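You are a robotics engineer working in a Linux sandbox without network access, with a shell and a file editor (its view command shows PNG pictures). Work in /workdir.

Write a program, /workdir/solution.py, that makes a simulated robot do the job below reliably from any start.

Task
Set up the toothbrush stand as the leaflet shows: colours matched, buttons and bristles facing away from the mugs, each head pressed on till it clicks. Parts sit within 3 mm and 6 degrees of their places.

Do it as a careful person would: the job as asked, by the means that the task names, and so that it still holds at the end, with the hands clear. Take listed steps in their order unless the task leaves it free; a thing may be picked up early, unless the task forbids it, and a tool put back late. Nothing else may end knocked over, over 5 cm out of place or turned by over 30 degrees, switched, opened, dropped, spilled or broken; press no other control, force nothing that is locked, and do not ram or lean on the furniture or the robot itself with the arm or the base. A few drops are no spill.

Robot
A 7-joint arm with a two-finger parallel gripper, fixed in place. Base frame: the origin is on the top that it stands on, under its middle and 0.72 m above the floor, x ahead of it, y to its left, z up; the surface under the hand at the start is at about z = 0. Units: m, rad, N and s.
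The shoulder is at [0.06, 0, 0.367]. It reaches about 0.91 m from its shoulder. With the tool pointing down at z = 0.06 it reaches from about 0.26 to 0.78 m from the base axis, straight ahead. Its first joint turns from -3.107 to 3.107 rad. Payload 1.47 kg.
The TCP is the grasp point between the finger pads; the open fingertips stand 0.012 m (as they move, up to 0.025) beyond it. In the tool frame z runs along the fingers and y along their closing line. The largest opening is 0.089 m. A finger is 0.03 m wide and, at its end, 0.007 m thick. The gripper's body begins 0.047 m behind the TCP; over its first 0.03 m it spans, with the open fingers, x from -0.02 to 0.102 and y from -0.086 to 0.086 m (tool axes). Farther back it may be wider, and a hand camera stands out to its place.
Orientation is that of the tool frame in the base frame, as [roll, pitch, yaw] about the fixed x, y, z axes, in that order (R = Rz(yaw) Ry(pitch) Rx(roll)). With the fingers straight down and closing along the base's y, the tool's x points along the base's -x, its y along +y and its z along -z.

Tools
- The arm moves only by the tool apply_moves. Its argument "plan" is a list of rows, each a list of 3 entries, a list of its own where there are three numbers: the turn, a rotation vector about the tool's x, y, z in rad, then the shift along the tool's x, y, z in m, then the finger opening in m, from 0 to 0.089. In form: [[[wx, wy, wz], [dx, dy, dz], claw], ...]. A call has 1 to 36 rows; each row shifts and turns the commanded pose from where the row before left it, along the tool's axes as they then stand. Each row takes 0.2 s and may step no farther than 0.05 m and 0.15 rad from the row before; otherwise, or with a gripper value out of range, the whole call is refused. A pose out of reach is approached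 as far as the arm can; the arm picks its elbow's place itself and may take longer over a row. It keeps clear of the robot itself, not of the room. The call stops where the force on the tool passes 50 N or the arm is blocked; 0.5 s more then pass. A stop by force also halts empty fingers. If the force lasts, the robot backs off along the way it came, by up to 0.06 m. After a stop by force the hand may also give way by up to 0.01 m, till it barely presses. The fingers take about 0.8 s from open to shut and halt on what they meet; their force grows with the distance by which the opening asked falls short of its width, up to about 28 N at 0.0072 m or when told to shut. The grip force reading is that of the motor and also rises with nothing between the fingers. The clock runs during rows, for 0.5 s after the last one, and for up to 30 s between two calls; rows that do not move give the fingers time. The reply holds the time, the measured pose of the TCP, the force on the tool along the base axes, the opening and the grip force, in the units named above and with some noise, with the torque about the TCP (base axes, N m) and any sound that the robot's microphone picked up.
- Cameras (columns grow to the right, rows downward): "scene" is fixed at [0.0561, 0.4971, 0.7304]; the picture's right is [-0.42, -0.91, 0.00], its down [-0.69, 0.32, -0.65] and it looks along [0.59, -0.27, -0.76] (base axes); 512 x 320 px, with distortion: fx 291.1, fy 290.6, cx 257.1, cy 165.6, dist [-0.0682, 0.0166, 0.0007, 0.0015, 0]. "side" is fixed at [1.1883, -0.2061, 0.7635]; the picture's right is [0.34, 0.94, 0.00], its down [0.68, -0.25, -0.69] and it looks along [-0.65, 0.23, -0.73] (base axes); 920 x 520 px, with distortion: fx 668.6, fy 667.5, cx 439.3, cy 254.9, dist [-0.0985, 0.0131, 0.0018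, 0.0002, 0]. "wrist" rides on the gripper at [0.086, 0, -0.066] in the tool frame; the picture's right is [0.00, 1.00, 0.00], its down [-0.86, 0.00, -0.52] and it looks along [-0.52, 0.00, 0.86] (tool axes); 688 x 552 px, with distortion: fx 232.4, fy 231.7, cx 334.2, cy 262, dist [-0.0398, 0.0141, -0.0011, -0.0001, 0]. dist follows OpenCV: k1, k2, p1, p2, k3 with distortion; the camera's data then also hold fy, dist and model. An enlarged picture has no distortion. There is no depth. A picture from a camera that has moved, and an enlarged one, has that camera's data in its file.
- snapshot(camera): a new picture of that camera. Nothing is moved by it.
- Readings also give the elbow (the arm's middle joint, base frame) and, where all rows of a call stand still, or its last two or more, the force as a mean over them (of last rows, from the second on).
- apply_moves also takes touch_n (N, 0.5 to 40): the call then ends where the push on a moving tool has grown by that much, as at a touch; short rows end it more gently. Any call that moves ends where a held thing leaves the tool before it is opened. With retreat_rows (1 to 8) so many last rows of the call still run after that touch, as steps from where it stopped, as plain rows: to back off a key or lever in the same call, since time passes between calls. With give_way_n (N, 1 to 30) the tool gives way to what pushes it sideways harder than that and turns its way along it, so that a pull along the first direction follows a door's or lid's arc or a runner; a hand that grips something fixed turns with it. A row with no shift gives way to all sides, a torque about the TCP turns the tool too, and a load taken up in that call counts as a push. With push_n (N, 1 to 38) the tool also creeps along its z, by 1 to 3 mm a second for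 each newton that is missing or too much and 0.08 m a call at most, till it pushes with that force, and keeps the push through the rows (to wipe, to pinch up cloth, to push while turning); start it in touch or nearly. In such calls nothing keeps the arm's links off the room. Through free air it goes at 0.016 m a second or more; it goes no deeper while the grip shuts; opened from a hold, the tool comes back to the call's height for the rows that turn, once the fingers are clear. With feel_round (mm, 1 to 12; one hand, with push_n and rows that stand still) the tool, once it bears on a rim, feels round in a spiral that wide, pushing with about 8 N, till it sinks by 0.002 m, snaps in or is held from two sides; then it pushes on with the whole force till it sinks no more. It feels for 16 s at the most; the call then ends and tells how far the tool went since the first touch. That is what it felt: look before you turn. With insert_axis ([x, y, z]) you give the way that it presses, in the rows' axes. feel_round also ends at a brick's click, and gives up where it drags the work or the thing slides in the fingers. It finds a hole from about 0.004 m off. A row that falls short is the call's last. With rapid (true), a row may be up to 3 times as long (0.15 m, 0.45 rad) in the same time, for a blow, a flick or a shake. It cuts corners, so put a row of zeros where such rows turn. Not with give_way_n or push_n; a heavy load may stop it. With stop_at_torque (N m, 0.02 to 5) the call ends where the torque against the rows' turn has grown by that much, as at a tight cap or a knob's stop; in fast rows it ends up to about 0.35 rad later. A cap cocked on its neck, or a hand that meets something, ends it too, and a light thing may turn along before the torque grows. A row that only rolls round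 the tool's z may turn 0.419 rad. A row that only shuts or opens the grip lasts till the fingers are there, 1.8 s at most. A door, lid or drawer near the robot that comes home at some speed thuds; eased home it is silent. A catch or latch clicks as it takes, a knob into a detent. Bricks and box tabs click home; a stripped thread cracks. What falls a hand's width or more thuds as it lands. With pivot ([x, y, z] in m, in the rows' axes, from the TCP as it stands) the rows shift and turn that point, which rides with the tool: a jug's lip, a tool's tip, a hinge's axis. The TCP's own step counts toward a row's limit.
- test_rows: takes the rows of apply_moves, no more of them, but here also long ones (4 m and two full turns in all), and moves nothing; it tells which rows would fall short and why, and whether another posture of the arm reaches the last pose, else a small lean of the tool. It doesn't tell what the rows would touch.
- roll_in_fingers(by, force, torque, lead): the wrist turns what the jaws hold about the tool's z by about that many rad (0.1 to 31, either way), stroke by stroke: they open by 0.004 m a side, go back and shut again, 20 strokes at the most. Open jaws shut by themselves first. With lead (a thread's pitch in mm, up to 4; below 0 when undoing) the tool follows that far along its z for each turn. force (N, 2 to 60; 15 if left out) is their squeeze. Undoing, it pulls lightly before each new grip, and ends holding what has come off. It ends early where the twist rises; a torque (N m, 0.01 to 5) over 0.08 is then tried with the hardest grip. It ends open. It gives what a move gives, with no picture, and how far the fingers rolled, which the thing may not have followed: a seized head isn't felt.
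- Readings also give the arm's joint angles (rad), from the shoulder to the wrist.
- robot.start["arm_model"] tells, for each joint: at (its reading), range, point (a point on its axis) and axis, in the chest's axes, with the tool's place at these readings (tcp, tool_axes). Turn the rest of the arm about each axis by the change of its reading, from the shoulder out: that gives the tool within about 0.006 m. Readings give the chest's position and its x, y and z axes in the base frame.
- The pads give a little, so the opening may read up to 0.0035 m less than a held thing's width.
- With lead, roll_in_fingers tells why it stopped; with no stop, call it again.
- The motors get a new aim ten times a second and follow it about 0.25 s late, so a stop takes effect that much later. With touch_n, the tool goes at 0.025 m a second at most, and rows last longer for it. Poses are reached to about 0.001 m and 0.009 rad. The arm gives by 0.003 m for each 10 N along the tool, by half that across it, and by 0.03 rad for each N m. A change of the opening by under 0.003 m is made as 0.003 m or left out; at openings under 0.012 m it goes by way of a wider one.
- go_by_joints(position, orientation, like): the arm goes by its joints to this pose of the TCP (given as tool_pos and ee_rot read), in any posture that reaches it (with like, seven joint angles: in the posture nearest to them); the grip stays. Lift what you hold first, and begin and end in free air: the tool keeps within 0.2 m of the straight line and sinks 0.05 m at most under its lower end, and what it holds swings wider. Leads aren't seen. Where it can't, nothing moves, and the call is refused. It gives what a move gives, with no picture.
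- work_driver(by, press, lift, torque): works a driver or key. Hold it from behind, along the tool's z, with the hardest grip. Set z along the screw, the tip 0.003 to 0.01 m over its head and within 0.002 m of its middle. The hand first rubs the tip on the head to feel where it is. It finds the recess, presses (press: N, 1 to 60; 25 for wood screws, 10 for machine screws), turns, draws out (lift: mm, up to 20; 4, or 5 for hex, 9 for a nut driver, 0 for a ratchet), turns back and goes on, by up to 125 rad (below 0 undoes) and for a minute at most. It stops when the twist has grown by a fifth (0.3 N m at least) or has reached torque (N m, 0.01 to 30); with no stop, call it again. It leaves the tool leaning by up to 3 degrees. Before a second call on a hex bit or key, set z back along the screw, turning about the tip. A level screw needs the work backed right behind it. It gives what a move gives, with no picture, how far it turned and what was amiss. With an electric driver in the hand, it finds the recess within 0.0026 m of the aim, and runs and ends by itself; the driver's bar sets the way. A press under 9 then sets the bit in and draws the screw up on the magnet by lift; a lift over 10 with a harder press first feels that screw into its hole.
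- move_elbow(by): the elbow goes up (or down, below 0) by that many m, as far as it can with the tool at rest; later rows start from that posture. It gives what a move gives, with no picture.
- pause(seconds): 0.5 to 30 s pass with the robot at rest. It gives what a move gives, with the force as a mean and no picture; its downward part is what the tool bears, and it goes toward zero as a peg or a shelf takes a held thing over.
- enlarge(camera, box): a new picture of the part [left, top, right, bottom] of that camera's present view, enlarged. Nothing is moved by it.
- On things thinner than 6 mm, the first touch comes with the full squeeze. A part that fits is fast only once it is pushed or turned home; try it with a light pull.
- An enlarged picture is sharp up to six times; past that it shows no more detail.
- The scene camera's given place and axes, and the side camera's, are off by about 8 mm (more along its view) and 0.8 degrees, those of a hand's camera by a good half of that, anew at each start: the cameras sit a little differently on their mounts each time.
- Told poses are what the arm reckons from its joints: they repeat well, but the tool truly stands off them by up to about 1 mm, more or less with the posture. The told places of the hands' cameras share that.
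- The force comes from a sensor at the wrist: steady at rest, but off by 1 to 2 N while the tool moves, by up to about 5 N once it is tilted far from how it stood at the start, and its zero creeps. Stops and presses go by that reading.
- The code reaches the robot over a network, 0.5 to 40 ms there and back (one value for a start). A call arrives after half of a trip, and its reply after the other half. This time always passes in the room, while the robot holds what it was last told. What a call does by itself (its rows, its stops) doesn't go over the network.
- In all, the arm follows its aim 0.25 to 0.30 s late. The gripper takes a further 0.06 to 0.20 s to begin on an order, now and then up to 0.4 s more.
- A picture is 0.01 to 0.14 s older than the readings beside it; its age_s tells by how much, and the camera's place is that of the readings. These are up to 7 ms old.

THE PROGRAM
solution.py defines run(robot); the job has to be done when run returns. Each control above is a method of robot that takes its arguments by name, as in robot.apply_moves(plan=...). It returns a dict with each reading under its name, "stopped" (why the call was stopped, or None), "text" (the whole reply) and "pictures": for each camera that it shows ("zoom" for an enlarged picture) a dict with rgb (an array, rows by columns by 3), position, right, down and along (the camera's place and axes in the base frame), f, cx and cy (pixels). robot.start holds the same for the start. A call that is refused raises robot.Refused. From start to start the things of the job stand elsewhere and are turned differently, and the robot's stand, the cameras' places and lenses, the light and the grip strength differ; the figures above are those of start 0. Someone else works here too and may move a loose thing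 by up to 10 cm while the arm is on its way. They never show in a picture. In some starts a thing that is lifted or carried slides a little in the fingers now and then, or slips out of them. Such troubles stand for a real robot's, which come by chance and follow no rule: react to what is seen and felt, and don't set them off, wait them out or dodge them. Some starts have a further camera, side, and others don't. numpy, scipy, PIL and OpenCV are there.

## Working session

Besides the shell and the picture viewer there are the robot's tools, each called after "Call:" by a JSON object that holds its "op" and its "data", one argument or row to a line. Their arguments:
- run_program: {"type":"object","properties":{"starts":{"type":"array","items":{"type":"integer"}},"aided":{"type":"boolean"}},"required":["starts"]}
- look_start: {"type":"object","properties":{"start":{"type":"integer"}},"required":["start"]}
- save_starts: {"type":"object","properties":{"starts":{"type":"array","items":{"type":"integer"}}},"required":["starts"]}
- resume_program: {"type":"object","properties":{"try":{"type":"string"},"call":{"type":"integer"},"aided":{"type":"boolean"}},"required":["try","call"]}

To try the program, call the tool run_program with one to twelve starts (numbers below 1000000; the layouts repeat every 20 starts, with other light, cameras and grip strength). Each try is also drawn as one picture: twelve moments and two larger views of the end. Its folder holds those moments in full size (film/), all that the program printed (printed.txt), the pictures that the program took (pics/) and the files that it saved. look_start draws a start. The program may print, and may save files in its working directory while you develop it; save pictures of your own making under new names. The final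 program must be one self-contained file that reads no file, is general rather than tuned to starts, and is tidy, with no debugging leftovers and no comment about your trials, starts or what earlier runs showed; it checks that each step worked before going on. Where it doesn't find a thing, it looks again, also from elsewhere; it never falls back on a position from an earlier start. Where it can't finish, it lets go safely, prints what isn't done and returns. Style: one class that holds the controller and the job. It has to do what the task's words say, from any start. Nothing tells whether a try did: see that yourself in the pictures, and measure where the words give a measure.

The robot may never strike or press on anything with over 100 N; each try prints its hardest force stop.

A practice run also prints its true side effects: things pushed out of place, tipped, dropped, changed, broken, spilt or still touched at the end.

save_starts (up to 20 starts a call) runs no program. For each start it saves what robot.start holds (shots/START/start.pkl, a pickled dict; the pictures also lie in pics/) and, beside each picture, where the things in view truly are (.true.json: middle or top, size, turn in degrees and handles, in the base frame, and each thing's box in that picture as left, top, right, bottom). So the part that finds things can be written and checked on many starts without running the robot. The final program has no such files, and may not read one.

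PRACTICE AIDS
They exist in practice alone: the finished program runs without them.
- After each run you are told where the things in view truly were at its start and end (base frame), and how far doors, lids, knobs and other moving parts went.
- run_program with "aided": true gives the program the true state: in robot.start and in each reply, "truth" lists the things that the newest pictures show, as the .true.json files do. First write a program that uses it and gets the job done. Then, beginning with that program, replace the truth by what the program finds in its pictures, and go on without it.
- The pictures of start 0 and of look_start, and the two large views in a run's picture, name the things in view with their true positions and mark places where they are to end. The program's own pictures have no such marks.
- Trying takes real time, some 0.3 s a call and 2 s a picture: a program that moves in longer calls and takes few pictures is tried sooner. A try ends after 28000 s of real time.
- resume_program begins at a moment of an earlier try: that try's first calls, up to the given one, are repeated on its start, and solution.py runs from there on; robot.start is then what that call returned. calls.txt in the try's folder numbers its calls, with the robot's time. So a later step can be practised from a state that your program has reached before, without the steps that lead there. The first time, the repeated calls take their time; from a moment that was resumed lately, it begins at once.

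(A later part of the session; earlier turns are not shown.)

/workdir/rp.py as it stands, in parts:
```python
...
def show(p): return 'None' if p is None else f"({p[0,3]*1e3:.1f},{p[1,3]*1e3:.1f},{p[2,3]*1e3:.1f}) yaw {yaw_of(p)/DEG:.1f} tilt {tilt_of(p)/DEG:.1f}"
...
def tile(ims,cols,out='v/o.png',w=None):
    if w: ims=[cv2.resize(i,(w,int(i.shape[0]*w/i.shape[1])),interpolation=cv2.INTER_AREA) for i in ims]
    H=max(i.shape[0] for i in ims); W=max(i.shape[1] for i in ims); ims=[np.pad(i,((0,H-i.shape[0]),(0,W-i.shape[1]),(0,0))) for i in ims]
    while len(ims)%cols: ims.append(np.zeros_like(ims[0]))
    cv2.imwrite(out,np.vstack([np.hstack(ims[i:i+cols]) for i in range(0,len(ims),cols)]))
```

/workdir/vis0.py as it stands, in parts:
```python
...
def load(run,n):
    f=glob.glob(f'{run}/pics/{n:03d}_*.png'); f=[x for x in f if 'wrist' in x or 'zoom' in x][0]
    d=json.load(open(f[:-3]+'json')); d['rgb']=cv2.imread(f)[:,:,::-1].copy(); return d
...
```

```bash
cd /workdir && cat src/e_look.py src/f_plan.py
```

```text
    # Looking

    def look(self, at=None):
        """A picture of the hand camera; with `at`, enlarged round these points."""
        if at is None:
            picture = self.robot.snapshot(camera="wrist")["pictures"]["wrist"]
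        else:
            self.lens.pose = self.tool @ self.mount @ self.correction
            pixels = np.clip(project(self.lens, at), 0, self.lens.size)
            half = np.clip((np.ptp(pixels, axis=0) / 2 + 12) / self.lens.size, 1 / 12, 0.5).max() * self.lens.size
            middle = np.clip((pixels.min(0) + pixels.max(0)) / 2, half, self.lens.size - half)
            box = np.r_[middle - half, middle + half].astype(int).tolist()
            picture = self.robot.enlarge(camera="wrist", box=box)["pictures"]["zoom"]
        view = make_view(picture, self.white)
        view.pose, self.mount = view.told @ self.correction, inverse(self.tool) @ view.told
        view.hand = [SimpleNamespace(pose=self.tool, shape=hand_shape(round(self.opening, 3)))]
        dbg_view(self, view)  #DBG
        return view

    def viewpoint(self, target, wrist_turn, lean, distance):
        """The tool pose from which the camera looks at the target."""
        tool = frame(pointing(self.azimuth(frame(None, target)) + np.pi - wrist_turn, lean))
        camera = tool @ self.mount
        return shifted(tool, target - distance * camera[:3, 2] - camera[:3, 3])

    def locate_stand(self):
        """Find the stand roughly, from the first pictures or else by looking round."""
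        guesses = [find_stand(make_view(picture, white_of(picture["rgb"])), self.mat + PLATE)
                   for picture in self.robot.start["pictures"].values()]
        targets = [pose[:3, 3] for score, pose, _ in sorted(guesses, key=lambda guess: -guess[0]) if score > 0.7]
        targets += [self.pivots[0] * [1, 1, 0] + turn(UP * angle * DEG) @ [0.45, 0, 0] for angle in (0, -50, 50, -95, 95)]
        for target in targets:
            goal = self.viewpoint(target, 0, -0.2, 0.45)
            if np.isfinite(self.postures([goal])[2][0]):
                self.unfold(goal)
                view = self.look()
                score, pose, order = find_stand(view, self.mat + PLATE)
                if score > 0.85:
                    self.stand = new_thing("stand", order, pose)
                    return view
        raise RuntimeError("the stand was not found")

    def calibrate(self, views, doubt):
        """Fit the stand's pose and the camera's true place on the hand to several pictures together."""
        first, drift = self.stand.pose, np.zeros(12)
        sigma = np.array([20 * MM, 20 * MM, doubt, 1e-6, 1e-6, 5 * DEG, *[5 * MM] * 3, *[DEG] * 3])
        for reach in np.array([13, 10, 7, 5, 3, 2, 1.5, 1.5]) * MM:
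            parts = []
            for view in views:
                line = outline(view, self.stand, self.others(self.stand))
                span = max(2.5, reach * view.focal[0] / depth_in(view, line.points).mean())
                rates = np.c_[pixel_rates(view, line, self.stand.pose), -pixel_rates(view, line, view.pose)]
                parts.append((rates, *find_edges(view, line, span), np.full(len(rates), max(1.0, span / 3))))
            drift += solve_edges(*map(np.concatenate, zip(*parts)), drift, sigma)
            self.stand.pose, self.correction = twisted(first, drift[:6], first), frame(turn(drift[9:]), drift[6:9])
            for view in views:
                view.pose = view.told @ self.correction
        dbg('cal', (drift[6:9] / MM).round(2), (drift[9:] / DEG).round(2), show(self.stand.pose), likeness(views, self.stand))  #DBG
        if likeness(views, self.stand) < 0.7:
            raise RuntimeError("the pictures of the stand don't agree")

    def survey(self):
        """Look over the whole mat from several sides: the stand, the camera, the parts and what else stands near."""
        wide, close = [self.locate_stand()], []
        for spot, wrist_turn, lean, distance in (((0.02, 0.02), 1.5, 0, 0.35), ((-0.17, -0.06), 0.5, -0.3, 0.36),
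                                                 ((0, 0.02), 0, -0.4, 0.33), ((0, 0.02), -0.9, 0.15, 0.35),
                                                 ((0, 0.02), -1.7, -0.1, 0.34), ((0.18, -0.05), -0.3, 0, 0.36)):
            goal = self.viewpoint(carry(self.stand.pose, (*spot, 0)), wrist_turn, lean, distance)
            goal = raised(goal, max(0, 0.26 - goal[2, 3]))
            if self.route(goal) is None:
                continue
            self.travel(goal)
            wide.append(self.look())
            if abs(spot[0]) < 0.1:
                close.append(self.look(skin(self.stand)))
        self.calibrate(close, 0.02 * MM)
        for view in wide:
            view.pose = view.told @ self.correction
        self.things = [new_thing(kind, colour, None) for kind in ("mug", "handle", "ring") for colour in self.stand.colour]
        self.things += [new_thing("tube", None, None)] + [new_thing("head", None, None) for _ in ROW]
        for thing in self.things:
            self.search(thing, wide)
        points = np.vstack([triangulate(a, b) for a, b in zip(wide, wide[1:])])
        pins = [thing.pose[:3, 3] + UP * z for thing in self.others() if thing.kind == "head" for z in (5 * MM, 15 * MM)]
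        self.clutter = np.vstack([self.without_parts(points), *pins])
        feet = np.array([thing.pose[:3, 3] for thing in self.others()])
        grid = np.mgrid[-1:1:0.015, -1:1:0.015].reshape(2, -1).T
        edges = ConvexHull(feet[:, :2], qhull_options="QJ").equations
        grid = grid[(grid @ edges[:, :2].T + edges[:, 2]).max(1) < 0]
        self.floor = np.c_[grid, np.full(len(grid), self.mat)]

    def without_parts(self, points):
        """Those of the points that lie close together, above the table and on none of the parts, and the leaflet."""
        points = points[(points[:, 2] > 0.04) & (np.linalg.norm(points - self.stand.pose[:3, 3], axis=1) < 0.7)
                        & (np.linalg.norm((points - self.pivots[0])[:, :2], axis=1) > 0.17)]
        known = np.vstack([skin(thing)[::5] for thing in self.others()])
        points = points[cKDTree(known).query(points)[0] > 0.03]
        points = points[cKDTree(points).query_ball_point(points, 0.03, return_length=True) > 3]
        return np.vstack([points, sheet_through(points)])

    def search(self, thing, views, near=None):
        """Find a thing that stands on the mat, anywhere or within a hand's span of `near`."""
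        if near is None:
            grid = np.mgrid[-0.5:0.45:2.5 * MM, -0.3:0.24:2.5 * MM].reshape(2, -1).T
            feet = carry(self.stand.pose, np.c_[grid, np.full(len(grid), -PLATE)])
        else:
            grid = np.mgrid[-0.14:0.14:1.5 * MM, -0.14:0.14:1.5 * MM].reshape(2, -1).T
            feet = np.c_[grid + near[:2], np.full(len(grid), self.mat)]
        others = self.others(thing, self.held)
        taken = np.vstack([skin(other)[:, :2] for other in others])
        feet = feet[cKDTree(taken).query(feet[:, :2], distance_upper_bound=0.02)[0] > 8 * MM]
        scores = probe_scores(views, thing, feet, UP)
        best, best_pose = 0.8, None
        for k in peaks(scores, feet, 12 * MM, 3):
            thing.pose = upright(*feet[k])
            fit(views, thing, STANDING * [1, 1, 0, 0, 0, 0], others)
            best_spin(views, thing, others)
            score = scores[k] + fit(views, thing, STANDING, others)
            dbg2('   cand', thing.name, round(scores[k], 2), round(score, 2), show(thing.pose))  #DBG
            if score > best:
                best, best_pose = score, thing.pose
        thing.pose = best_pose
        dbg('search', thing.name, round(best, 2), show(best_pose))  #DBG
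        return best_pose is not None

    # Planning

    def part(self, kind, colour):
        return next(thing for thing in self.things if (thing.kind, thing.colour) == (kind, colour))

    def seats(self, thing):
        """The seats that a part may go to, each with its pose."""
        def on_stand(x, y):
            return self.stand.pose @ frame(None, (x, y, 0))

        if thing.kind == "tube":
            return {"cup": on_stand(*CUP)}
        if thing.kind in ("mug", "handle"):
            return {thing.colour: on_stand(ROW[self.stand.colour.index(thing.colour)], PAD_Y * (thing.kind == "mug"))}
        taken = [other.seat for other in self.things if other.kind == thing.kind and other is not thing]
        seats = {}
        for colour in [thing.colour] if thing.colour else self.stand.colour:
            if colour not in taken and all(below.done for below in self.beneath(thing, colour)):
                pose = self.part("handle", colour).pose @ frame(None, UP * (SHOULDER if thing.kind == "ring" else NECK))
                seats[colour] = pose @ upright(0, 0, 0, yaw_of(self.stand.pose) - yaw_of(pose))
        return seats

    def beneath(self, thing, seat):
        """The parts that a ring or a head sits on."""
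        kinds = {"ring": ("handle",), "head": ("handle", "ring")}.get(thing.kind, ())
        return [self.part(kind, seat) for kind in kinds if seat]

    def goals(self, thing, seats):
        """Each of the seats with each pose that the part may have there."""
        spins = {"mug": range(0, 360, 15), "ring": range(0, 360, 15), "tube": (0, 180)}.get(thing.kind, (0,))
        return [(seat, pose @ upright(0, 0, 0, spin * DEG)) for seat, pose in seats.items() for spin in spins]

    def reach_costs(self, poses, rise):
        """For each pose, the arm's strain there and `rise` above, and the places of its joints."""
        _, places, strain = self.postures([*poses, *(raised(pose, rise) for pose in poses)])
        return strain.reshape(2, -1).max(0), places[:len(poses)]

    def room_cost(self, pose, places, opening, points):
        room = min(self.hand_room([pose, raised(pose, 0.03)], opening, points),
                   self.arm_room(places[None], points) - 5 * MM)
        return 3 * max(0, 1 - room / (14 * MM)) ** 2 if room > 2 * MM else np.inf

    def plan(self, thing, goals):
        """The cheapest way to take the part and set it down at one of the goals, or None."""
        width, _, depth = GRIPS[thing.kind]
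        points = self.obstacles(thing, *self.beneath(thing, thing.seat))
        around = {seat: self.obstacles(thing, *self.beneath(thing, seat)) for seat in {seat for seat, _ in goals}}
        costs, grasps = grasps_on(thing.kind, thing.colour)
        strain, places = self.reach_costs(thing.pose @ grasps, 0.06)
        best = SimpleNamespace(thing=None, cost=12)
        for k in np.argsort(costs + strain) if goals else ():
            cost, pick = costs[k] + strain[k], thing.pose @ grasps[k]
            if cost < best.cost - 0.1:
                cost += self.room_cost(pick, places[k], width + 16 * MM, points)
            if cost >= best.cost - 0.1:
                continue
            tools = [pose @ grasps[k] for _, pose in goals]
            totals, joints = self.reach_costs(tools, 0.045)
            totals += cost + np.array([0.05 * abs(self.wrist_turn(tool) - self.wrist_turn(pick)) for tool in tools])
            for i in np.argsort(totals):
                if totals[i] < best.cost:
                    seat, goal = goals[i]
                    total = totals[i] + self.room_cost(tools[i], joints[i], width + 8 * MM, around[seat])
                    if total < best.cost:
                        best = SimpleNamespace(thing=thing, grasp=grasps[k], width=width, depth=depth,
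                                               seat=seat, goal=goal, cost=total)
        return best if best.thing else None

    def choose(self, todo):
        """The next move among these parts: the one that is cheap and leaves the others cheap."""
        def outlook(plan):
            thing, before = plan.thing, (plan.thing.pose, plan.thing.seat)
            thing.pose, thing.seat = plan.goal, plan.seat
            rest = [self.plan(other, self.goals(other, self.seats(other))) for other in todo if other is not thing]
            thing.pose, thing.seat = before
            return 1.2 * plan.cost + sum(later.cost if later else 12 for later in rest)

        plans = [self.plan(thing, self.goals(thing, {seat: pose}))
                 for thing in todo for seat, pose in self.seats(thing).items()]
        return min(filter(None, plans), key=outlook, default=None)

    def free_spots(self, thing):
        """A few roomy places on the mat, in easy reach."""
        feet = self.floor[abs(np.linalg.norm((self.floor - self.pivots[0])[:, :2], axis=1) - 0.55) < 0.17]
        room = cKDTree(self.obstacles(thing)[:, :2]).query(feet[:, :2])[0]
        scores = (room > 0.035) * (1 + np.minimum(room, 0.07) - 0.1 * np.linalg.norm(feet - thing.pose[:3, 3], axis=1))
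        return feet[peaks(scores, feet, 0.05, 4)]

    def plan_aside(self, thing):
        """A way to stand the part on a free spot of the mat, facing about as it will have to."""
        spots = [upright(*spot, yaw_of(self.stand.pose)) for spot in self.free_spots(thing)]
        return self.plan(thing, [goal for spot in spots for goal in self.goals(thing, {None: spot})])

    def make_way(self, thing):
        """For a part that can't be set in one move: a move that brings it, or else a neighbour, to a free spot."""
        loose = [other for other in self.others(self.stand) if not other.done and other.tries < TRIES]
        loose.sort(key=lambda other: np.linalg.norm(other.pose[:3, 3] - thing.pose[:3, 3]))
        return next(filter(None, map(self.plan_aside, loose[:3])), None)
```

```bash
cd /workdir && cat src/g_job.py src/z_run.py src/dbg.py build.py rp.py dry.py
```

```text
    # Handling

    def check_round(self):
        """Look whether the parts in view are still in their places; returns those that are not."""
        view = self.look()
        gone = [thing for thing in self.others(self.stand, self.held) if is_gone(view, thing, self.others(thing))]
        for thing in gone:
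            dbg('GONE', thing.name, show(thing.pose))  #DBG
            self.forget(thing)
        for thing in gone:
            self.search(thing, [view], near=thing.last)
        return gone

    @staticmethod
    def forget(thing):
        thing.last, thing.pose, thing.seat, thing.done = thing.pose[:3, 3], None, None, False

    def close_up(self, thing):
        return self.look(carry(thing.pose, skin_of(thing.kind, thing.colour) * [1.3, 1.3, 1]))

    def sight(self, thing, closely):
        """Fit a part that is to be taken to an enlarged picture; returns how far it was off, as shift and turn."""
        before, others = thing.pose, self.others(thing)
        view = self.close_up(thing)
        sigma = SEATED if thing.seat else STANDING * (0.3 if closely else 1)
        if not closely:
            fit([view], thing, sigma * [1, 1, 1, 1, 1, 0], others)
            best_spin([view], thing, others)
        score = fit([view], thing, sigma, others)
        period = {"mug": 1e-6, "ring": 1e-6, "tube": np.pi}.get(thing.kind, 2 * np.pi)
        spin = yaw_of(inverse(before) @ thing.pose)
        thing.pose = thing.pose @ upright(0, 0, 0, wrap(spin, period) - spin)
        dbg('sight', thing.name, round(score, 2), round(support([view], thing, others), 2), show(thing.pose), dbg_diff(thing.pose, before)); dbg_draw(view, [thing], others, 'sight')  #DBG
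        if score < 0.45:
            self.forget(thing)
            raise Setback(f"the {thing.name} is not where it was")
        return np.linalg.norm(thing.pose[:3, 3] - before[:3, 3]), np.linalg.norm(turn_between(before, thing.pose))

    def above(self, thing, tool):
        """The tool pose raised till the fingertips are well over the part."""
        tips = carry(tool, [(x, 0, 0.026) for x in (-0.015, 0.015)])[:, 2].min()
        return raised(tool, max(0.045, skin(thing)[:, 2].max() + 0.02 - tips))

    def pick(self, plan):
        """Take the part and lift it; False if things stand otherwise than the plan took them to."""
        thing = plan.thing
        self.grip = plan.width + 16 * MM
        self.travel(self.above(thing, thing.pose @ plan.grasp))
        if self.check_round():
            return False
        shift, spin = self.sight(thing, closely=False)
        if shift > 5 * MM or spin > 6 * DEG:
            return False
        tool = thing.pose @ plan.grasp
        if self.move(self.above(thing, tool), tool, step=4 * MM, touch_n=5):
            raise Setback(f"the hand met something on its way down to the {thing.name}")
        self.sight(thing, closely=True)
        tool = thing.pose @ plan.grasp
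        if np.linalg.norm(tool[:3, 3] - self.tool[:3, 3]) > MM or np.linalg.norm(turn_between(self.tool, tool)) > 2 * DEG:
            self.move(tool, step=2 * MM)
        self.set_grip(0)
        self.held, self.in_hand = thing, inverse(self.tool) @ thing.pose
        lift = 0.035 if thing.kind == "head" else 0.022 + ENTRY[thing.kind] * bool(thing.seat)
        thing.seat = None
        if not self.holds() or abs(self.opening - plan.width) > 5 * MM:
            raise Setback(f"the fingers did not close on the {thing.name} as they should")
        self.move(raised(self.tool, lift), step=6 * MM)
        self.see_load(plan)
        return True

    def holds(self):
        return self.reply["gripper_force"] > 3 and self.opening > self.grip + 0.8 * MM

    def see_load(self, plan):
        """Measure how the held part sits in the fingers; it may have slid or swung."""
        thing = self.held
        thing.pose = self.tool @ self.in_hand
        if not self.holds():
            raise Setback(f"the {thing.name} slipped out of the fingers")
        view, others = self.close_up(thing), self.others(thing)
        about = self.tool @ frame(None, (0, 0, fingertip(self.opening) - plan.depth))
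        sigma = np.array([MM, 0.7 * MM, 3 * MM, 1.5 * DEG, 3 * DEG, 5 * DEG * (thing.kind in ("handle", "head"))])
        if thing.kind == "tube":
            sigma[[1, 3]] = 0.1 * MM, 0.1 * DEG
        best, best_pose = 0, None
        for slide, swing in product((0, 4, 8, 14), (0, -6, 6, -13, 13)):
            thing.pose = raised(twisted(self.tool @ self.in_hand, np.array([0, 0, 0, 0, swing * DEG, 0]), about), -slide * MM)
            score = fit([view], thing, sigma, others, about, reach=(4 if slide or swing else 2) * MM)
            score += support([view], thing, others) - 0.1 * bool(slide or swing)
            if score >= best:
                best, best_pose = score, thing.pose
            if best > 1.3:
                break
        thing.pose = best_pose
        dbg('load', thing.name, round(best, 2), show(thing.pose), 'change', dbg_diff(inverse(self.tool) @ thing.pose, self.in_hand)); dbg_draw(view, [thing], others, 'load')  #DBG
        self.in_hand = inverse(self.tool) @ thing.pose

    def see_seat(self, thing, seat):
        """Fit what takes the part to an enlarged picture."""
        if thing.kind in ("ring", "head"):
            target, sigma = self.part("handle", seat), SEATED
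            view = self.look(skin(target)[skin_of("handle", seat)[:, 2] > 0.05])
        else:
            target, sigma = self.stand, STEADY
            view = self.look(skin(target)[np.linalg.norm(skin(target) - thing.pose[:3, 3], axis=1) < 0.13])
        before = target.pose
        score = fit([view], target, sigma, self.others(target), reach=2.5 * MM)
        dbg('seat', target.name, round(score, 2), round(support([view], target, self.others(target)), 2), show(target.pose), 'change', dbg_diff(target.pose, before)); dbg_draw(view, [target], self.others(target), 'seat')  #DBG
        if score < 0.45:
            target.pose = before

    def goal_of(self, plan):
        """Where the part is to stand, by the latest fit of its seat."""
        if not plan.seat:
            return plan.goal
        pose = self.seats(plan.thing)[plan.seat]
        return pose @ upright(0, 0, 0, yaw_of(plan.goal) - yaw_of(pose) if plan.thing.kind != "head" else 0)

    def put(self, plan):
        """Bring the held part to its goal, feel that it is down, and let go."""
        thing, entry = plan.thing, ENTRY[plan.thing.kind] * bool(plan.seat)

        def tool(height):
            return raised(self.goal_of(plan), height) @ inverse(self.in_hand)

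        def gap():
            return (self.tool @ self.in_hand)[2, 3] - self.goal_of(plan)[2, 3]

        self.travel(tool(entry + 0.022))
        self.see_load(plan)
        for nudge in np.array([(0, 0), (0, 0), (1, 0), (-1, 0), (0, 1), (0, -1)]) * MM:
            self.move(tool(entry + 6 * MM), step=4 * MM)
            if plan.seat:
                thing.pose = self.tool @ self.in_hand
                self.see_seat(thing, plan.seat)
            self.see_load(plan)
            aside = self.tool[:3, :2] @ nudge * [1, 1, 0]
            self.move(shifted(tool(entry + 3 * MM), aside), step=2 * MM)
            self.move(shifted(tool(entry - 1.5 * MM), aside), step=MM, touch_n=4)
            dbg('entry', dbg_diff(self.tool, tool(entry)))  #DBG
            if not self.reply["stopped"]:
                self.move(shifted(tool(-3 * MM), aside), step=MM, touch_n=4)
            dbg('down', dbg_diff(self.tool, tool(0)))  #DBG
            if gap() > 1.5 * MM:
                self.see_load(plan)
            if gap() < (entry - 4 * MM if thing.kind == "head" and plan.seat else 2.5 * MM):
                break
        else:
            raise Setback(f"the {thing.name} does not go in")
        clicked = thing.kind == "head" and plan.seat and self.press(tool(0))
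        self.let_go()
        thing.pose, thing.seat = self.goal_of(plan), plan.seat
        self.move(self.above(thing, self.tool), step=0.01)
        if plan.seat:
            thing.done = self.sits_right(thing, thing.pose) or thing.kind == "head"
            dbg('RESULT', thing.name, thing.done, clicked)  #DBG

    def press(self, tool):
        """Push the head home in short strokes, each from straight above; True once it has clicked."""
        for _ in range(30):
            self.move(raised(tool, self.tool[2, 3] - tool[2, 3] - 2.5 * MM), step=1.3 * MM)
            dbg('press', self.force, dbg_diff(self.tool, tool))  #DBG
            if "snap" in self.reply["text"] or "click" in self.reply["text"]:
                return True
            if self.reply["stopped"] or self.force[2] > 43 or self.tool[2, 3] < tool[2, 3] - 2 * MM:
                break
        return False

    def let_go(self):
        self.set_grip(max(self.opening, GRIPS[self.held.kind][0]) + (20 if self.held.kind == "head" else 10) * MM)
        self.held.pose, self.held = self.tool @ self.in_hand, None

    def sits_right(self, thing, goal):
        """Fit a part that was set down to an enlarged picture and compare it with its goal."""
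        view, others = self.close_up(thing), self.others(thing)
        score = fit([view], thing, SEATED * [1, 1, 2, 1, 1, 1], others, reach=3 * MM)
        dbg('placed', thing.name, round(score, 2), round(support([view], thing, others), 2), show(thing.pose), dbg_diff(thing.pose, goal)); dbg_draw(view, [thing], others, 'placed')  #DBG
        miss = turn_between(goal, thing.pose) * [1, 1, thing.kind not in ("mug", "ring")]
        return np.linalg.norm(thing.pose[:3, 3] - goal[:3, 3]) < 2.5 * MM and np.linalg.norm(miss) < 4 * DEG

    # The job

    def recover(self):
        """After a setback: open the fingers if they hold nothing, and go straight up."""
        if self.held:
            thing, lost = self.held, not self.holds()
            if not lost:
                self.move(raised(self.tool, -0.2), step=3 * MM, touch_n=4)
            self.let_go()
            self.forget(thing)
        self.move(raised(self.tool, max(0, 0.27 - self.tool[2, 3])), step=0.015)

    def find(self, thing):
        """Look for a part round where it was last, from several sides."""
        centre = thing.last if thing.last is not None else self.stand.pose[:3, 3]
        views = []
        for wrist_turn in (0, -1.3, 1.3):
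            goal = self.viewpoint(centre * [1, 1, 0], wrist_turn, 0, 0.36)
            if self.route(goal):
                self.travel(goal)
                views.append(self.look())
        if not self.search(thing, views):
            thing.tries = TRIES

    def step(self, kind):
        """Set all parts of one kind."""
        plan = None
        while todo := [thing for thing in self.things if thing.kind == kind and not thing.done and thing.tries < TRIES]:
            try:
                if lost := [thing for thing in self.things if thing.pose is None and thing.tries < TRIES]:
                    lost[0].tries += 1
                    self.find(lost[0])
                    continue
                plan = self.choose(todo) or self.make_way(todo[0])
                if plan is None:
                    dbg('NOPLAN', [thing.name for thing in todo])  #DBG
                    return
                dbg('PLAN', plan.thing.name, plan.seat, round(plan.cost, 1), dbg_grasp(plan.grasp))  #DBG
                plan.thing.tries += 1
                if self.pick(plan):
                    self.put(plan)
            except Setback as setback:
                print(setback)
                dbg('SETBACK', setback)  #DBG
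                self.recover()

    def run(self):
        self.survey()
        for kind in ("mug", "tube", "handle", "ring", "head"):
            self.step(kind)
        self.move(raised(self.tool, 0.06))
        print("not done:", [thing.name for thing in self.things if not thing.done])

def run(robot):
    ToothbrushStand(robot).run()

import pickle, time, os
np.set_printoptions(precision=4, suppress=True, linewidth=170)
_S = SimpleNamespace(job=None, n=0, t0=time.time())
def show(p):
    return 'None' if p is None else f"({p[0,3]*1e3:.1f},{p[1,3]*1e3:.1f},{p[2,3]*1e3:.1f}) yaw {yaw_of(p)/DEG:.1f} tilt {tilt_of(p)/DEG:.1f}"
def _log(*a):
    with open('log.txt', 'a') as f: print(f"[{_S.job.reply['clock'] if _S.job else 0:.0f}|c{_S.n}]", *a, file=f)
def dbg(*a): _log(*a)
def dbg2(*a): _log('  .', *a)
def dbg_reply(job, rows, options):
    _S.job = job; _S.n += 1; r = job.reply
    extra = [l for l in r['text'].split('\n') if l.split(':')[0] not in ('clock','tool_pos','ee_rot','ft_force','moment','gripper_width','gripper_force','joint angles','elbow','chest position','chest axes') and not l.startswith('joints allow')]
    _log('  >', len(rows), options or '', r['tool_pos'], 'F', r['ft_force'], 'w', r['gripper_width'], r['gripper_force'], 'q', np.round(r['joint angles'], 1).tolist(), (r['stopped'] or '').replace('the force on the tool changed by as much as was asked; the commanded pose now lies on the row\'s line, as far along as the tool got','TOUCH'), *[e for e in extra if e != r['stopped'] and not e.startswith('mean force')])
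def dbg_view(job, view):
    _S.job = job; _S.n += 1; view.n = _S.n; _S.k = getattr(_S, 'k', -1) + 1
    rec = dict(n=_S.n, k=_S.k, tool=job.tool, mount=job.mount, cor=job.correction, white=job.white, opening=job.opening, in_hand=job.in_hand, clutter=job.clutter if _S.k % 20 == 11 else None,
               held=None if job.held is None else [t is job.held for t in job.things].index(True), stand=job.stand and job.stand.pose,
               things=[(t.kind, t.colour, t.pose, t.seat, t.done) for t in job.things])
    with open('states.pkl', 'ab') as f: pickle.dump(rec, f)
def dbg_save(name, *items):
    def slim(x):
        if isinstance(x, list): return [slim(y) for y in x]
        if hasattr(x, 'lab'): return SimpleNamespace(told=x.told, tool=x.tool)
        return x
    pickle.dump([slim(i) for i in items], open(name + '.pkl', 'wb'))
def dbg_draw(view, things, others=(), tag=''):
    im = (cv2.cvtColor(view.lab, cv2.COLOR_Lab2BGR) * 255).clip(0, 255).astype(np.uint8)
    for t in things:
        if t.pose is None: continue
        l = outline(view, t, [o for o in others if o is not t], count=110)
        for p in l.pixels: cv2.circle(im, tuple(np.round(p * 16).astype(int)), 10, (0, 0, 255), -1, cv2.LINE_AA, 4)
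    im = im[::-1, ::-1].copy(); cv2.putText(im, f'{view.n} {tag}', (4, 20), 0, 0.7, (0, 255, 255), 2)
    cv2.imwrite(f'd{view.n:03d}.jpg', im, [cv2.IMWRITE_JPEG_QUALITY, 88])
def dbg_diff(a, b):
    return f"d{((a[:3,3]-b[:3,3])*1e3).round(1).tolist()} r{(turn_between(b, a)/DEG).round(1).tolist()}"
def dbg_grasp(g):
    return f"lean {-np.arcsin(g[2,0]):.1f} heading {(np.arctan2(g[1,1],g[0,1])/DEG-90)%360:.0f}"
import sys,glob
final='final' in sys.argv
s=''.join(open(f).read() for f in sorted(glob.glob('/workdir/src/[a-z]_*.py')))
if final: s=''.join(l for l in s.splitlines(True) if '#DBG' not in l)
else:
    s+=open('/workdir/src/dbg.py').read()
    for a in sys.argv[1:]: s+='\n'+open(a).read()
open('/workdir/solution.py','w').write(s)
compile(s,'solution.py','exec')
import json,glob,time,sys,pickle,os,re,functools
_src=''.join(open(f).read()+'\n' for f in sorted(glob.glob('/workdir/src/[a-z]_*.py')))
exec(compile(_src,'src','exec'))
np.set_printoptions(precision=4,suppress=True,linewidth=170)
QUIET=[True]
def dbg(*a):
    if not QUIET[0]: print(*a)
def dbg2(*a):
    if QUIET[0] is None: print('  .',*a)
def dbg_draw(*a,**k): pass
def dbg_view(*a): pass
def dbg_reply(*a): pass
def dbg_diff(a,b): return f"d{((a[:3,3]-b[:3,3])*1e3).round(1).tolist()} r{(turn_between(b,a)/DEG).round(1).tolist()}"
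def dbg_grasp(g): return f"lean {-np.arcsin(g[2,0]):.1f} heading {(np.arctan2(g[1,1],g[0,1])/DEG-90)%360:.0f}"
def show(p): return 'None' if p is None else f"({p[0,3]*1e3:.1f},{p[1,3]*1e3:.1f},{p[2,3]*1e3:.1f}) yaw {yaw_of(p)/DEG:.1f} tilt {tilt_of(p)/DEG:.1f}"
@functools.lru_cache(None)
def states(run):
    out={}; f=open(f'/workdir/runs/{run}/states.pkl','rb')
    files=[x for x in sorted(glob.glob(f'/workdir/runs/{run}/pics/*.png'),key=lambda x:int(os.path.basename(x).split('_')[0])) if '/000_' not in x]
    while True:
        try: r=pickle.load(f)
        except EOFError: break
        if r['k']<len(files): r['file']=files[r['k']]; out[r['n']]=r
    return out
def loadpic(f):
    d=json.load(open(f[:-3]+'json')); d['rgb']=cv2.imread(f)[:,:,::-1].copy(); return d
def state(run,n):
    r=states(run)[n]; j=ToothbrushStand.__new__(ToothbrushStand)
    j.tool,j.mount,j.correction,j.white,j.opening,j.in_hand=r['tool'],r['mount'],r['cor'],r['white'],r['opening'],r['in_hand']
    j.mat=8*MM; j.grip=0; j.reply={'gripper_force':28}; j.clutter=np.empty((0,3))
    j.stand=new_thing('stand',COLOURS,r['stand']); j.things=[]
    for k,c,p,s,d in r['things']:
        t=new_thing(k,c,p); t.seat,t.done=s,d; j.things.append(t)
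    j.held=None if r['held'] is None else j.things[r['held']]
    v=make_view(loadpic(r['file']),j.white); v.pose=v.told@j.correction; v.n=n
    v.hand=[SimpleNamespace(pose=j.tool,shape=hand_shape(round(j.opening,3)))]
    j.look=lambda at=None: v
    return j,v
def loglines(run,word):
    for l in open(f'/workdir/runs/{run}/log.txt'):
        m=re.match(r'\[\d+\|c(\d+)\] '+word+r' (.*)',l)
        if m: yield int(m[1]),m[2]
def rgb_of(view): return (cv2.cvtColor(view.lab,cv2.COLOR_Lab2BGR)*255).clip(0,255).astype(np.uint8)
def overlay(view,things,others=(),flip=True,text='',im=None,col=(0,0,255)):
    im=rgb_of(view) if im is None else im
    for t in things:
        l=outline(view,t,[o for o in others if o is not t],count=150)
        for p in l.pixels: cv2.circle(im,tuple(np.round(p*16).astype(int)),10,col,-1,cv2.LINE_AA,4)
    im=im[::-1,::-1].copy() if flip else im
    if text: cv2.putText(im,text,(4,22),0,0.8,(0,255,255),2)
    return im
def tile(ims,cols,out='v/o.png',w=None):
    if w: ims=[cv2.resize(i,(w,int(i.shape[0]*w/i.shape[1])),interpolation=cv2.INTER_AREA) for i in ims]
    H=max(i.shape[0] for i in ims); W=max(i.shape[1] for i in ims); ims=[np.pad(i,((0,H-i.shape[0]),(0,W-i.shape[1]),(0,0))) for i in ims]
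    while len(ims)%cols: ims.append(np.zeros_like(ims[0]))
    cv2.imwrite(out,np.vstack([np.hstack(ims[i:i+cols]) for i in range(0,len(ims),cols)]))
import sys,pickle,time
src=''.join(open(f).read() for f in sorted(__import__('glob').glob('/workdir/src/[a-y]_*.py')))
exec(''.join(l for l in src.splitlines(True) if '#DBG' not in l))
np.set_printoptions(precision=2,suppress=True,linewidth=160)
L=pickle.load(open('layouts.pkl','rb'))
def job(s):
    r=SimpleNamespace(start=pickle.load(open(f'shots/{s}/start.pkl','rb')))
    j=ToothbrushStand(r); st,things=L[s]
    j.stand=new_thing('stand',COLOURS,st); j.things=[new_thing(*t) for t in things]
    j.clutter=carry(st,[(x,0.21+z*0.5,z-0.026) for x in np.arange(-0.26,0.2,0.012) for z in np.arange(0,0.29,0.012)])
    j.tool=j.viewpoint(st[:3,3],0,0,0.35)
    return j
if __name__=='__main__':
  for s in map(int,sys.argv[1:]):
    j=job(s); t0=time.time(); out=[]
    feet=np.array([t.pose[:3,3] for t in j.others()]); grid=np.mgrid[-1:1:0.015,-1:1:0.015].reshape(2,-1).T; e=ConvexHull(feet[:,:2]).equations
    grid=grid[(grid@e[:,:2].T+e[:,2]).max(1)<0]; j.floor=np.c_[grid,np.full(len(grid),j.mat)]
    for kind in ('mug','tube','handle','ring','head'):
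        while todo:=[t for t in j.things if t.kind==kind and not t.done and t.tries<4]:
            p=j.choose(todo) or j.make_way(todo[0])
            if not p:
                out.append(f'!!NO PLAN {[(t.name,t.pose[:2,3].round(2).tolist()) for t in todo]}')
                for t in todo: t.seat,t.pose=list(j.seats(t).items())[0]; t.done=True
                break
            t=p.thing; g=t.pose@p.grasp; t.tries+=1
            lean=-np.arcsin(p.grasp[2,0]); msg=f'{t.kind[:2]}{(t.colour or p.seat or "-")[0]}{"" if p.seat else " ASIDE"} c{p.cost:.1f} l{lean:.1f} h{(np.arctan2(p.grasp[1,1],p.grasp[0,1])/DEG-90)%360:.0f}'
            j.grip=j.opening=p.width+.016
            h=j.above(t,g); r=j.route(h); msg+='' if r else ' !ROUTE1'
            j.held=t; j.in_hand=inverse(p.grasp); j.opening=p.width
            j.tool=raised(g,0.035 if kind=='head' else 0.022); h=raised(p.goal@p.grasp,ENTRY[kind]+0.022); r=j.route(h); msg+='' if r else ' !ROUTE2'
            j.held=None; t.pose=p.goal; t.done=bool(p.seat); t.seat=p.seat; j.tool=j.above(t,p.goal@p.grasp)
            if p.cost>0.9 or '!' in msg or t.kind=='head' or not p.seat: out.append(msg)
    print(s,f'{time.time()-t0:.0f}s',' | '.join(out),flush=True)
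```

View /workdir/start0/pics/000_side.png

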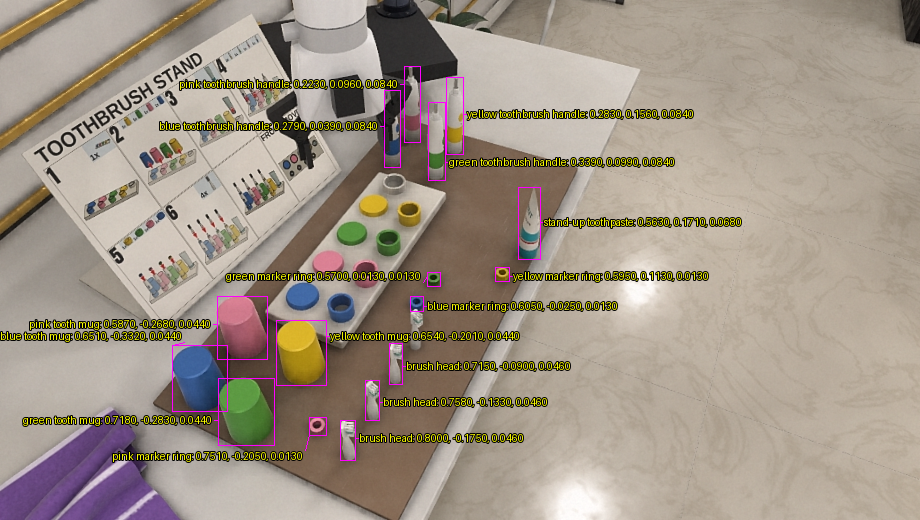

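```bash
cd /workdir && ls runs runs/011_start1 | head -120; cat lg.py ds.py; cat t11.py; nproc; free -m; df -h . | tail -1
```

```text
runs:
002_start1
003_start15
004_start0
005_start0
006_start0
007_start0
007_start18
007_start3
008_start0
009_start0
009_start21
009_start42
010_start0
011_start0
011_start1
011_start2
011_start4
011_start5
011_start6
011_start7
011_start8

runs/011_start1:
calls.txt
d022.jpg
d024.jpg
d028.jpg
d030.jpg
d032.jpg
d033.jpg
d039.jpg
d043.jpg
d045.jpg
d049.jpg
d051.jpg
d053.jpg
d054.jpg
d060.jpg
d063.jpg
d065.jpg
d068.jpg
d070.jpg
d072.jpg
d073.jpg
d079.jpg
d082.jpg
d084.jpg
d087.jpg
d089.jpg
d091.jpg
d092.jpg
d098.jpg
d101.jpg
d103.jpg
d106.jpg
d108.jpg
d110.jpg
d111.jpg
d115.jpg
d118.jpg
d121.jpg
d123.jpg
d126.jpg
d128.jpg
d130.jpg
d131.jpg
d137.jpg
d140.jpg
d142.jpg
d146.jpg
d148.jpg
d150.jpg
d151.jpg
d157.jpg
d160.jpg
d162.jpg
d166.jpg
d168.jpg
d170.jpg
d171.jpg
d177.jpg
d180.jpg
d182.jpg
d186.jpg
d188.jpg
d190.jpg
d191.jpg
d197.jpg
d200.jpg
d202.jpg
d206.jpg
d208.jpg
d210.jpg
d211.jpg
d217.jpg
d221.jpg
d223.jpg
d226.jpg
d228.jpg
d230.jpg
d231.jpg
d237.jpg
d240.jpg
d242.jpg
d245.jpg
d247.jpg
d249.jpg
d250.jpg
d256.jpg
d259.jpg
d261.jpg
d265.jpg
d267.jpg
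d269.jpg
d270.jpg
d276.jpg
d279.jpg
d281.jpg
d285.jpg
import sys,re
run,a,b=sys.argv[1],int(sys.argv[2]),int(sys.argv[3]); full=len(sys.argv)>4
for l in open(f'runs/{run}/log.txt'):
    m=re.match(r'\[\d+\|c(\d+)\]',l)
    if not m or not a<=int(m[1])<=b or '   .' in l: continue
    if '   >' in l and not full: continue
    print(re.sub(r' q \[[^]]*\]','',l.rstrip()).replace("{'touch_n': ","t").replace('-0.0,','0,').replace('0.0,','0,')[:170])
import sys,cv2,numpy as np
from dev import tile
ims=[]; run=None
for a in sys.argv[3:]:
    if 'start' in a: run=a
    else: ims.append(cv2.imread(f'runs/{run}/d{int(a):03d}.jpg'))
tile(ims,int(sys.argv[1]),'v/o.png',int(sys.argv[2]))
from rp import *
import copy
def scaled(sx,sy,capy):
    sh=shape_of('tube',None); out=[]
    for i,b in enumerate(sh):
        s=solid(b.paint,b.points/MM*[sx,capy if i==0 else sy,1]); out.append(s)
    return out
ims=[]
for s in (0,1,2,5,6,7,8,4):
    run=f'011_start{s}'; n=[n for n,l in loglines(run,'load') if l.startswith('tube')][0]
    j,v=state(run,n); t=j.held; p0=j.tool@j.in_hand; res=[]
    about=j.tool@frame(None,(0,0,0.012))
    for sy,cy in ((1,1),(.94,.94),(.9,1),(.9,.9),(.86,.86),(.82,.82),(.82,1)):
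        t.shape=scaled(1,sy,cy); t.pose=p0
        a=fit([v],t,np.array([MM,MM,2*MM,3*DEG,3*DEG,5*DEG]),j.others(t),about); a=fit([v],t,np.array([MM,MM,2*MM,3*DEG,3*DEG,5*DEG]),j.others(t),about,reach=2*MM); b=support([v],t,j.others(t))
        res.append((a+b,sy,cy,t.pose,t.shape))
    q,sy,cy,p,sh=max(res,key=lambda r:r[0]); t.pose,t.shape=p,sh
    print(s,round(j.opening*1e3,1),[round(r[0],2) for r in res],sy,cy,dbg_diff(inverse(j.tool)@p,j.in_hand))
    ims.append(overlay(v,[t],j.others(),text=str(s))[:,200:500])
tile(ims,8,w=240)
2
               total        used        free      shared  buff/cache   available
Mem:            3984         314        3747          13          93        3670
Swap:              0           0           0
/dev/vda        252G  2.7G   79G   4% /
```

```bash
cd /workdir && cp -r src src_011 && python3 -c "
from rp import *
ims=[]
for s in range(20):
    im=cv2.imread(glob.glob(f'shots/{s}/pics/*scene.png')[0]); cv2.putText(im,str(s),(4,30),0,1,(0,255,255),2); ims.append(im)
tile(ims,4,w=420)
L=pickle.load(open('layouts.pkl','rb'))
for s in range(20): print(s,show(L[s][0]))
"; cat x_survey.py; head -c 600 runs/011_start1/calls.txt
```

```text
0 (520.9,-58.9,26.0) yaw 134.8 tilt 0.0
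1 (520.9,-58.9,26.0) yaw 134.8 tilt 0.0
2 (327.8,-310.0,26.0) yaw 90.0 tilt 0.0
3 (327.8,-410.0,26.0) yaw 90.0 tilt 0.0
4 (521.6,12.6,26.0) yaw 135.0 tilt 0.0
5 (486.1,48.1,26.0) yaw 135.0 tilt 0.0
6 (486.1,-22.9,26.0) yaw 135.0 tilt 0.0
7 (520.9,-58.9,26.0) yaw 134.8 tilt 0.0
8 (486.1,-22.9,26.0) yaw 135.0 tilt 0.0
9 (520.9,-58.9,26.0) yaw 134.8 tilt 0.0
10 (327.8,-310.0,26.0) yaw 90.0 tilt 0.0
11 (486.1,48.1,26.0) yaw 135.0 tilt 0.0
12 (557.1,-22.9,26.0) yaw 135.0 tilt 0.0
13 (486.7,-92.4,26.0) yaw 135.2 tilt 0.0
14 (486.1,-22.9,26.0) yaw 135.0 tilt 0.0
15 (520.9,-129.9,26.0) yaw 134.8 tilt 0.0
16 (557.8,-21.6,26.0) yaw 135.2 tilt 0.0
17 (557.1,-22.9,26.0) yaw 135.0 tilt 0.0
18 (510.0,227.7,26.0) yaw 180.0 tilt 0.0
19 (486.1,-22.9,26.0) yaw 135.0 tilt 0.0
def run(robot):
    j=ToothbrushStand(robot); t=time.process_time(); j.survey(); dbg('cpu',time.process_time()-t)
    for w in (0.089,0.03):
        j.set_grip(w); j.look(carry(j.tool,[(x,y,z) for x in (-.015,.015) for y in (-w/2-.01,w/2+.01) for z in (-0.01,0.025)]))
1 1.5 s apply_moves
2 4.9 s go_by_joints
3 5.8 s apply_moves
4 5.8 s snapshot
5 10.1 s apply_moves
6 10.1 s snapshot
7 10.1 s enlarge
8 13.7 s apply_moves
9 13.7 s snapshot
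10 17.3 s apply_moves
11 17.3 s snapshot
12 17.3 s enlarge
13 20.5 s apply_moves
14 20.5 s snapshot
15 20.5 s enlarge
16 23.5 s apply_moves
17 23.5 s snapshot
18 23.5 s enlarge
19 26.7 s apply_moves
20 26.7 s snapshot
21 57.0 s apply_moves
22 57.0 s snapshot
23 57.0 s enlarge
24 60.6 s apply_moves
25 60.6 s enlarge
26 61.6 s apply_moves
27 63.1 s apply_moves
28 64.6 s apply_moves
29 64.6 s enlarge
30 68.0 s apply_moves
31 6
```

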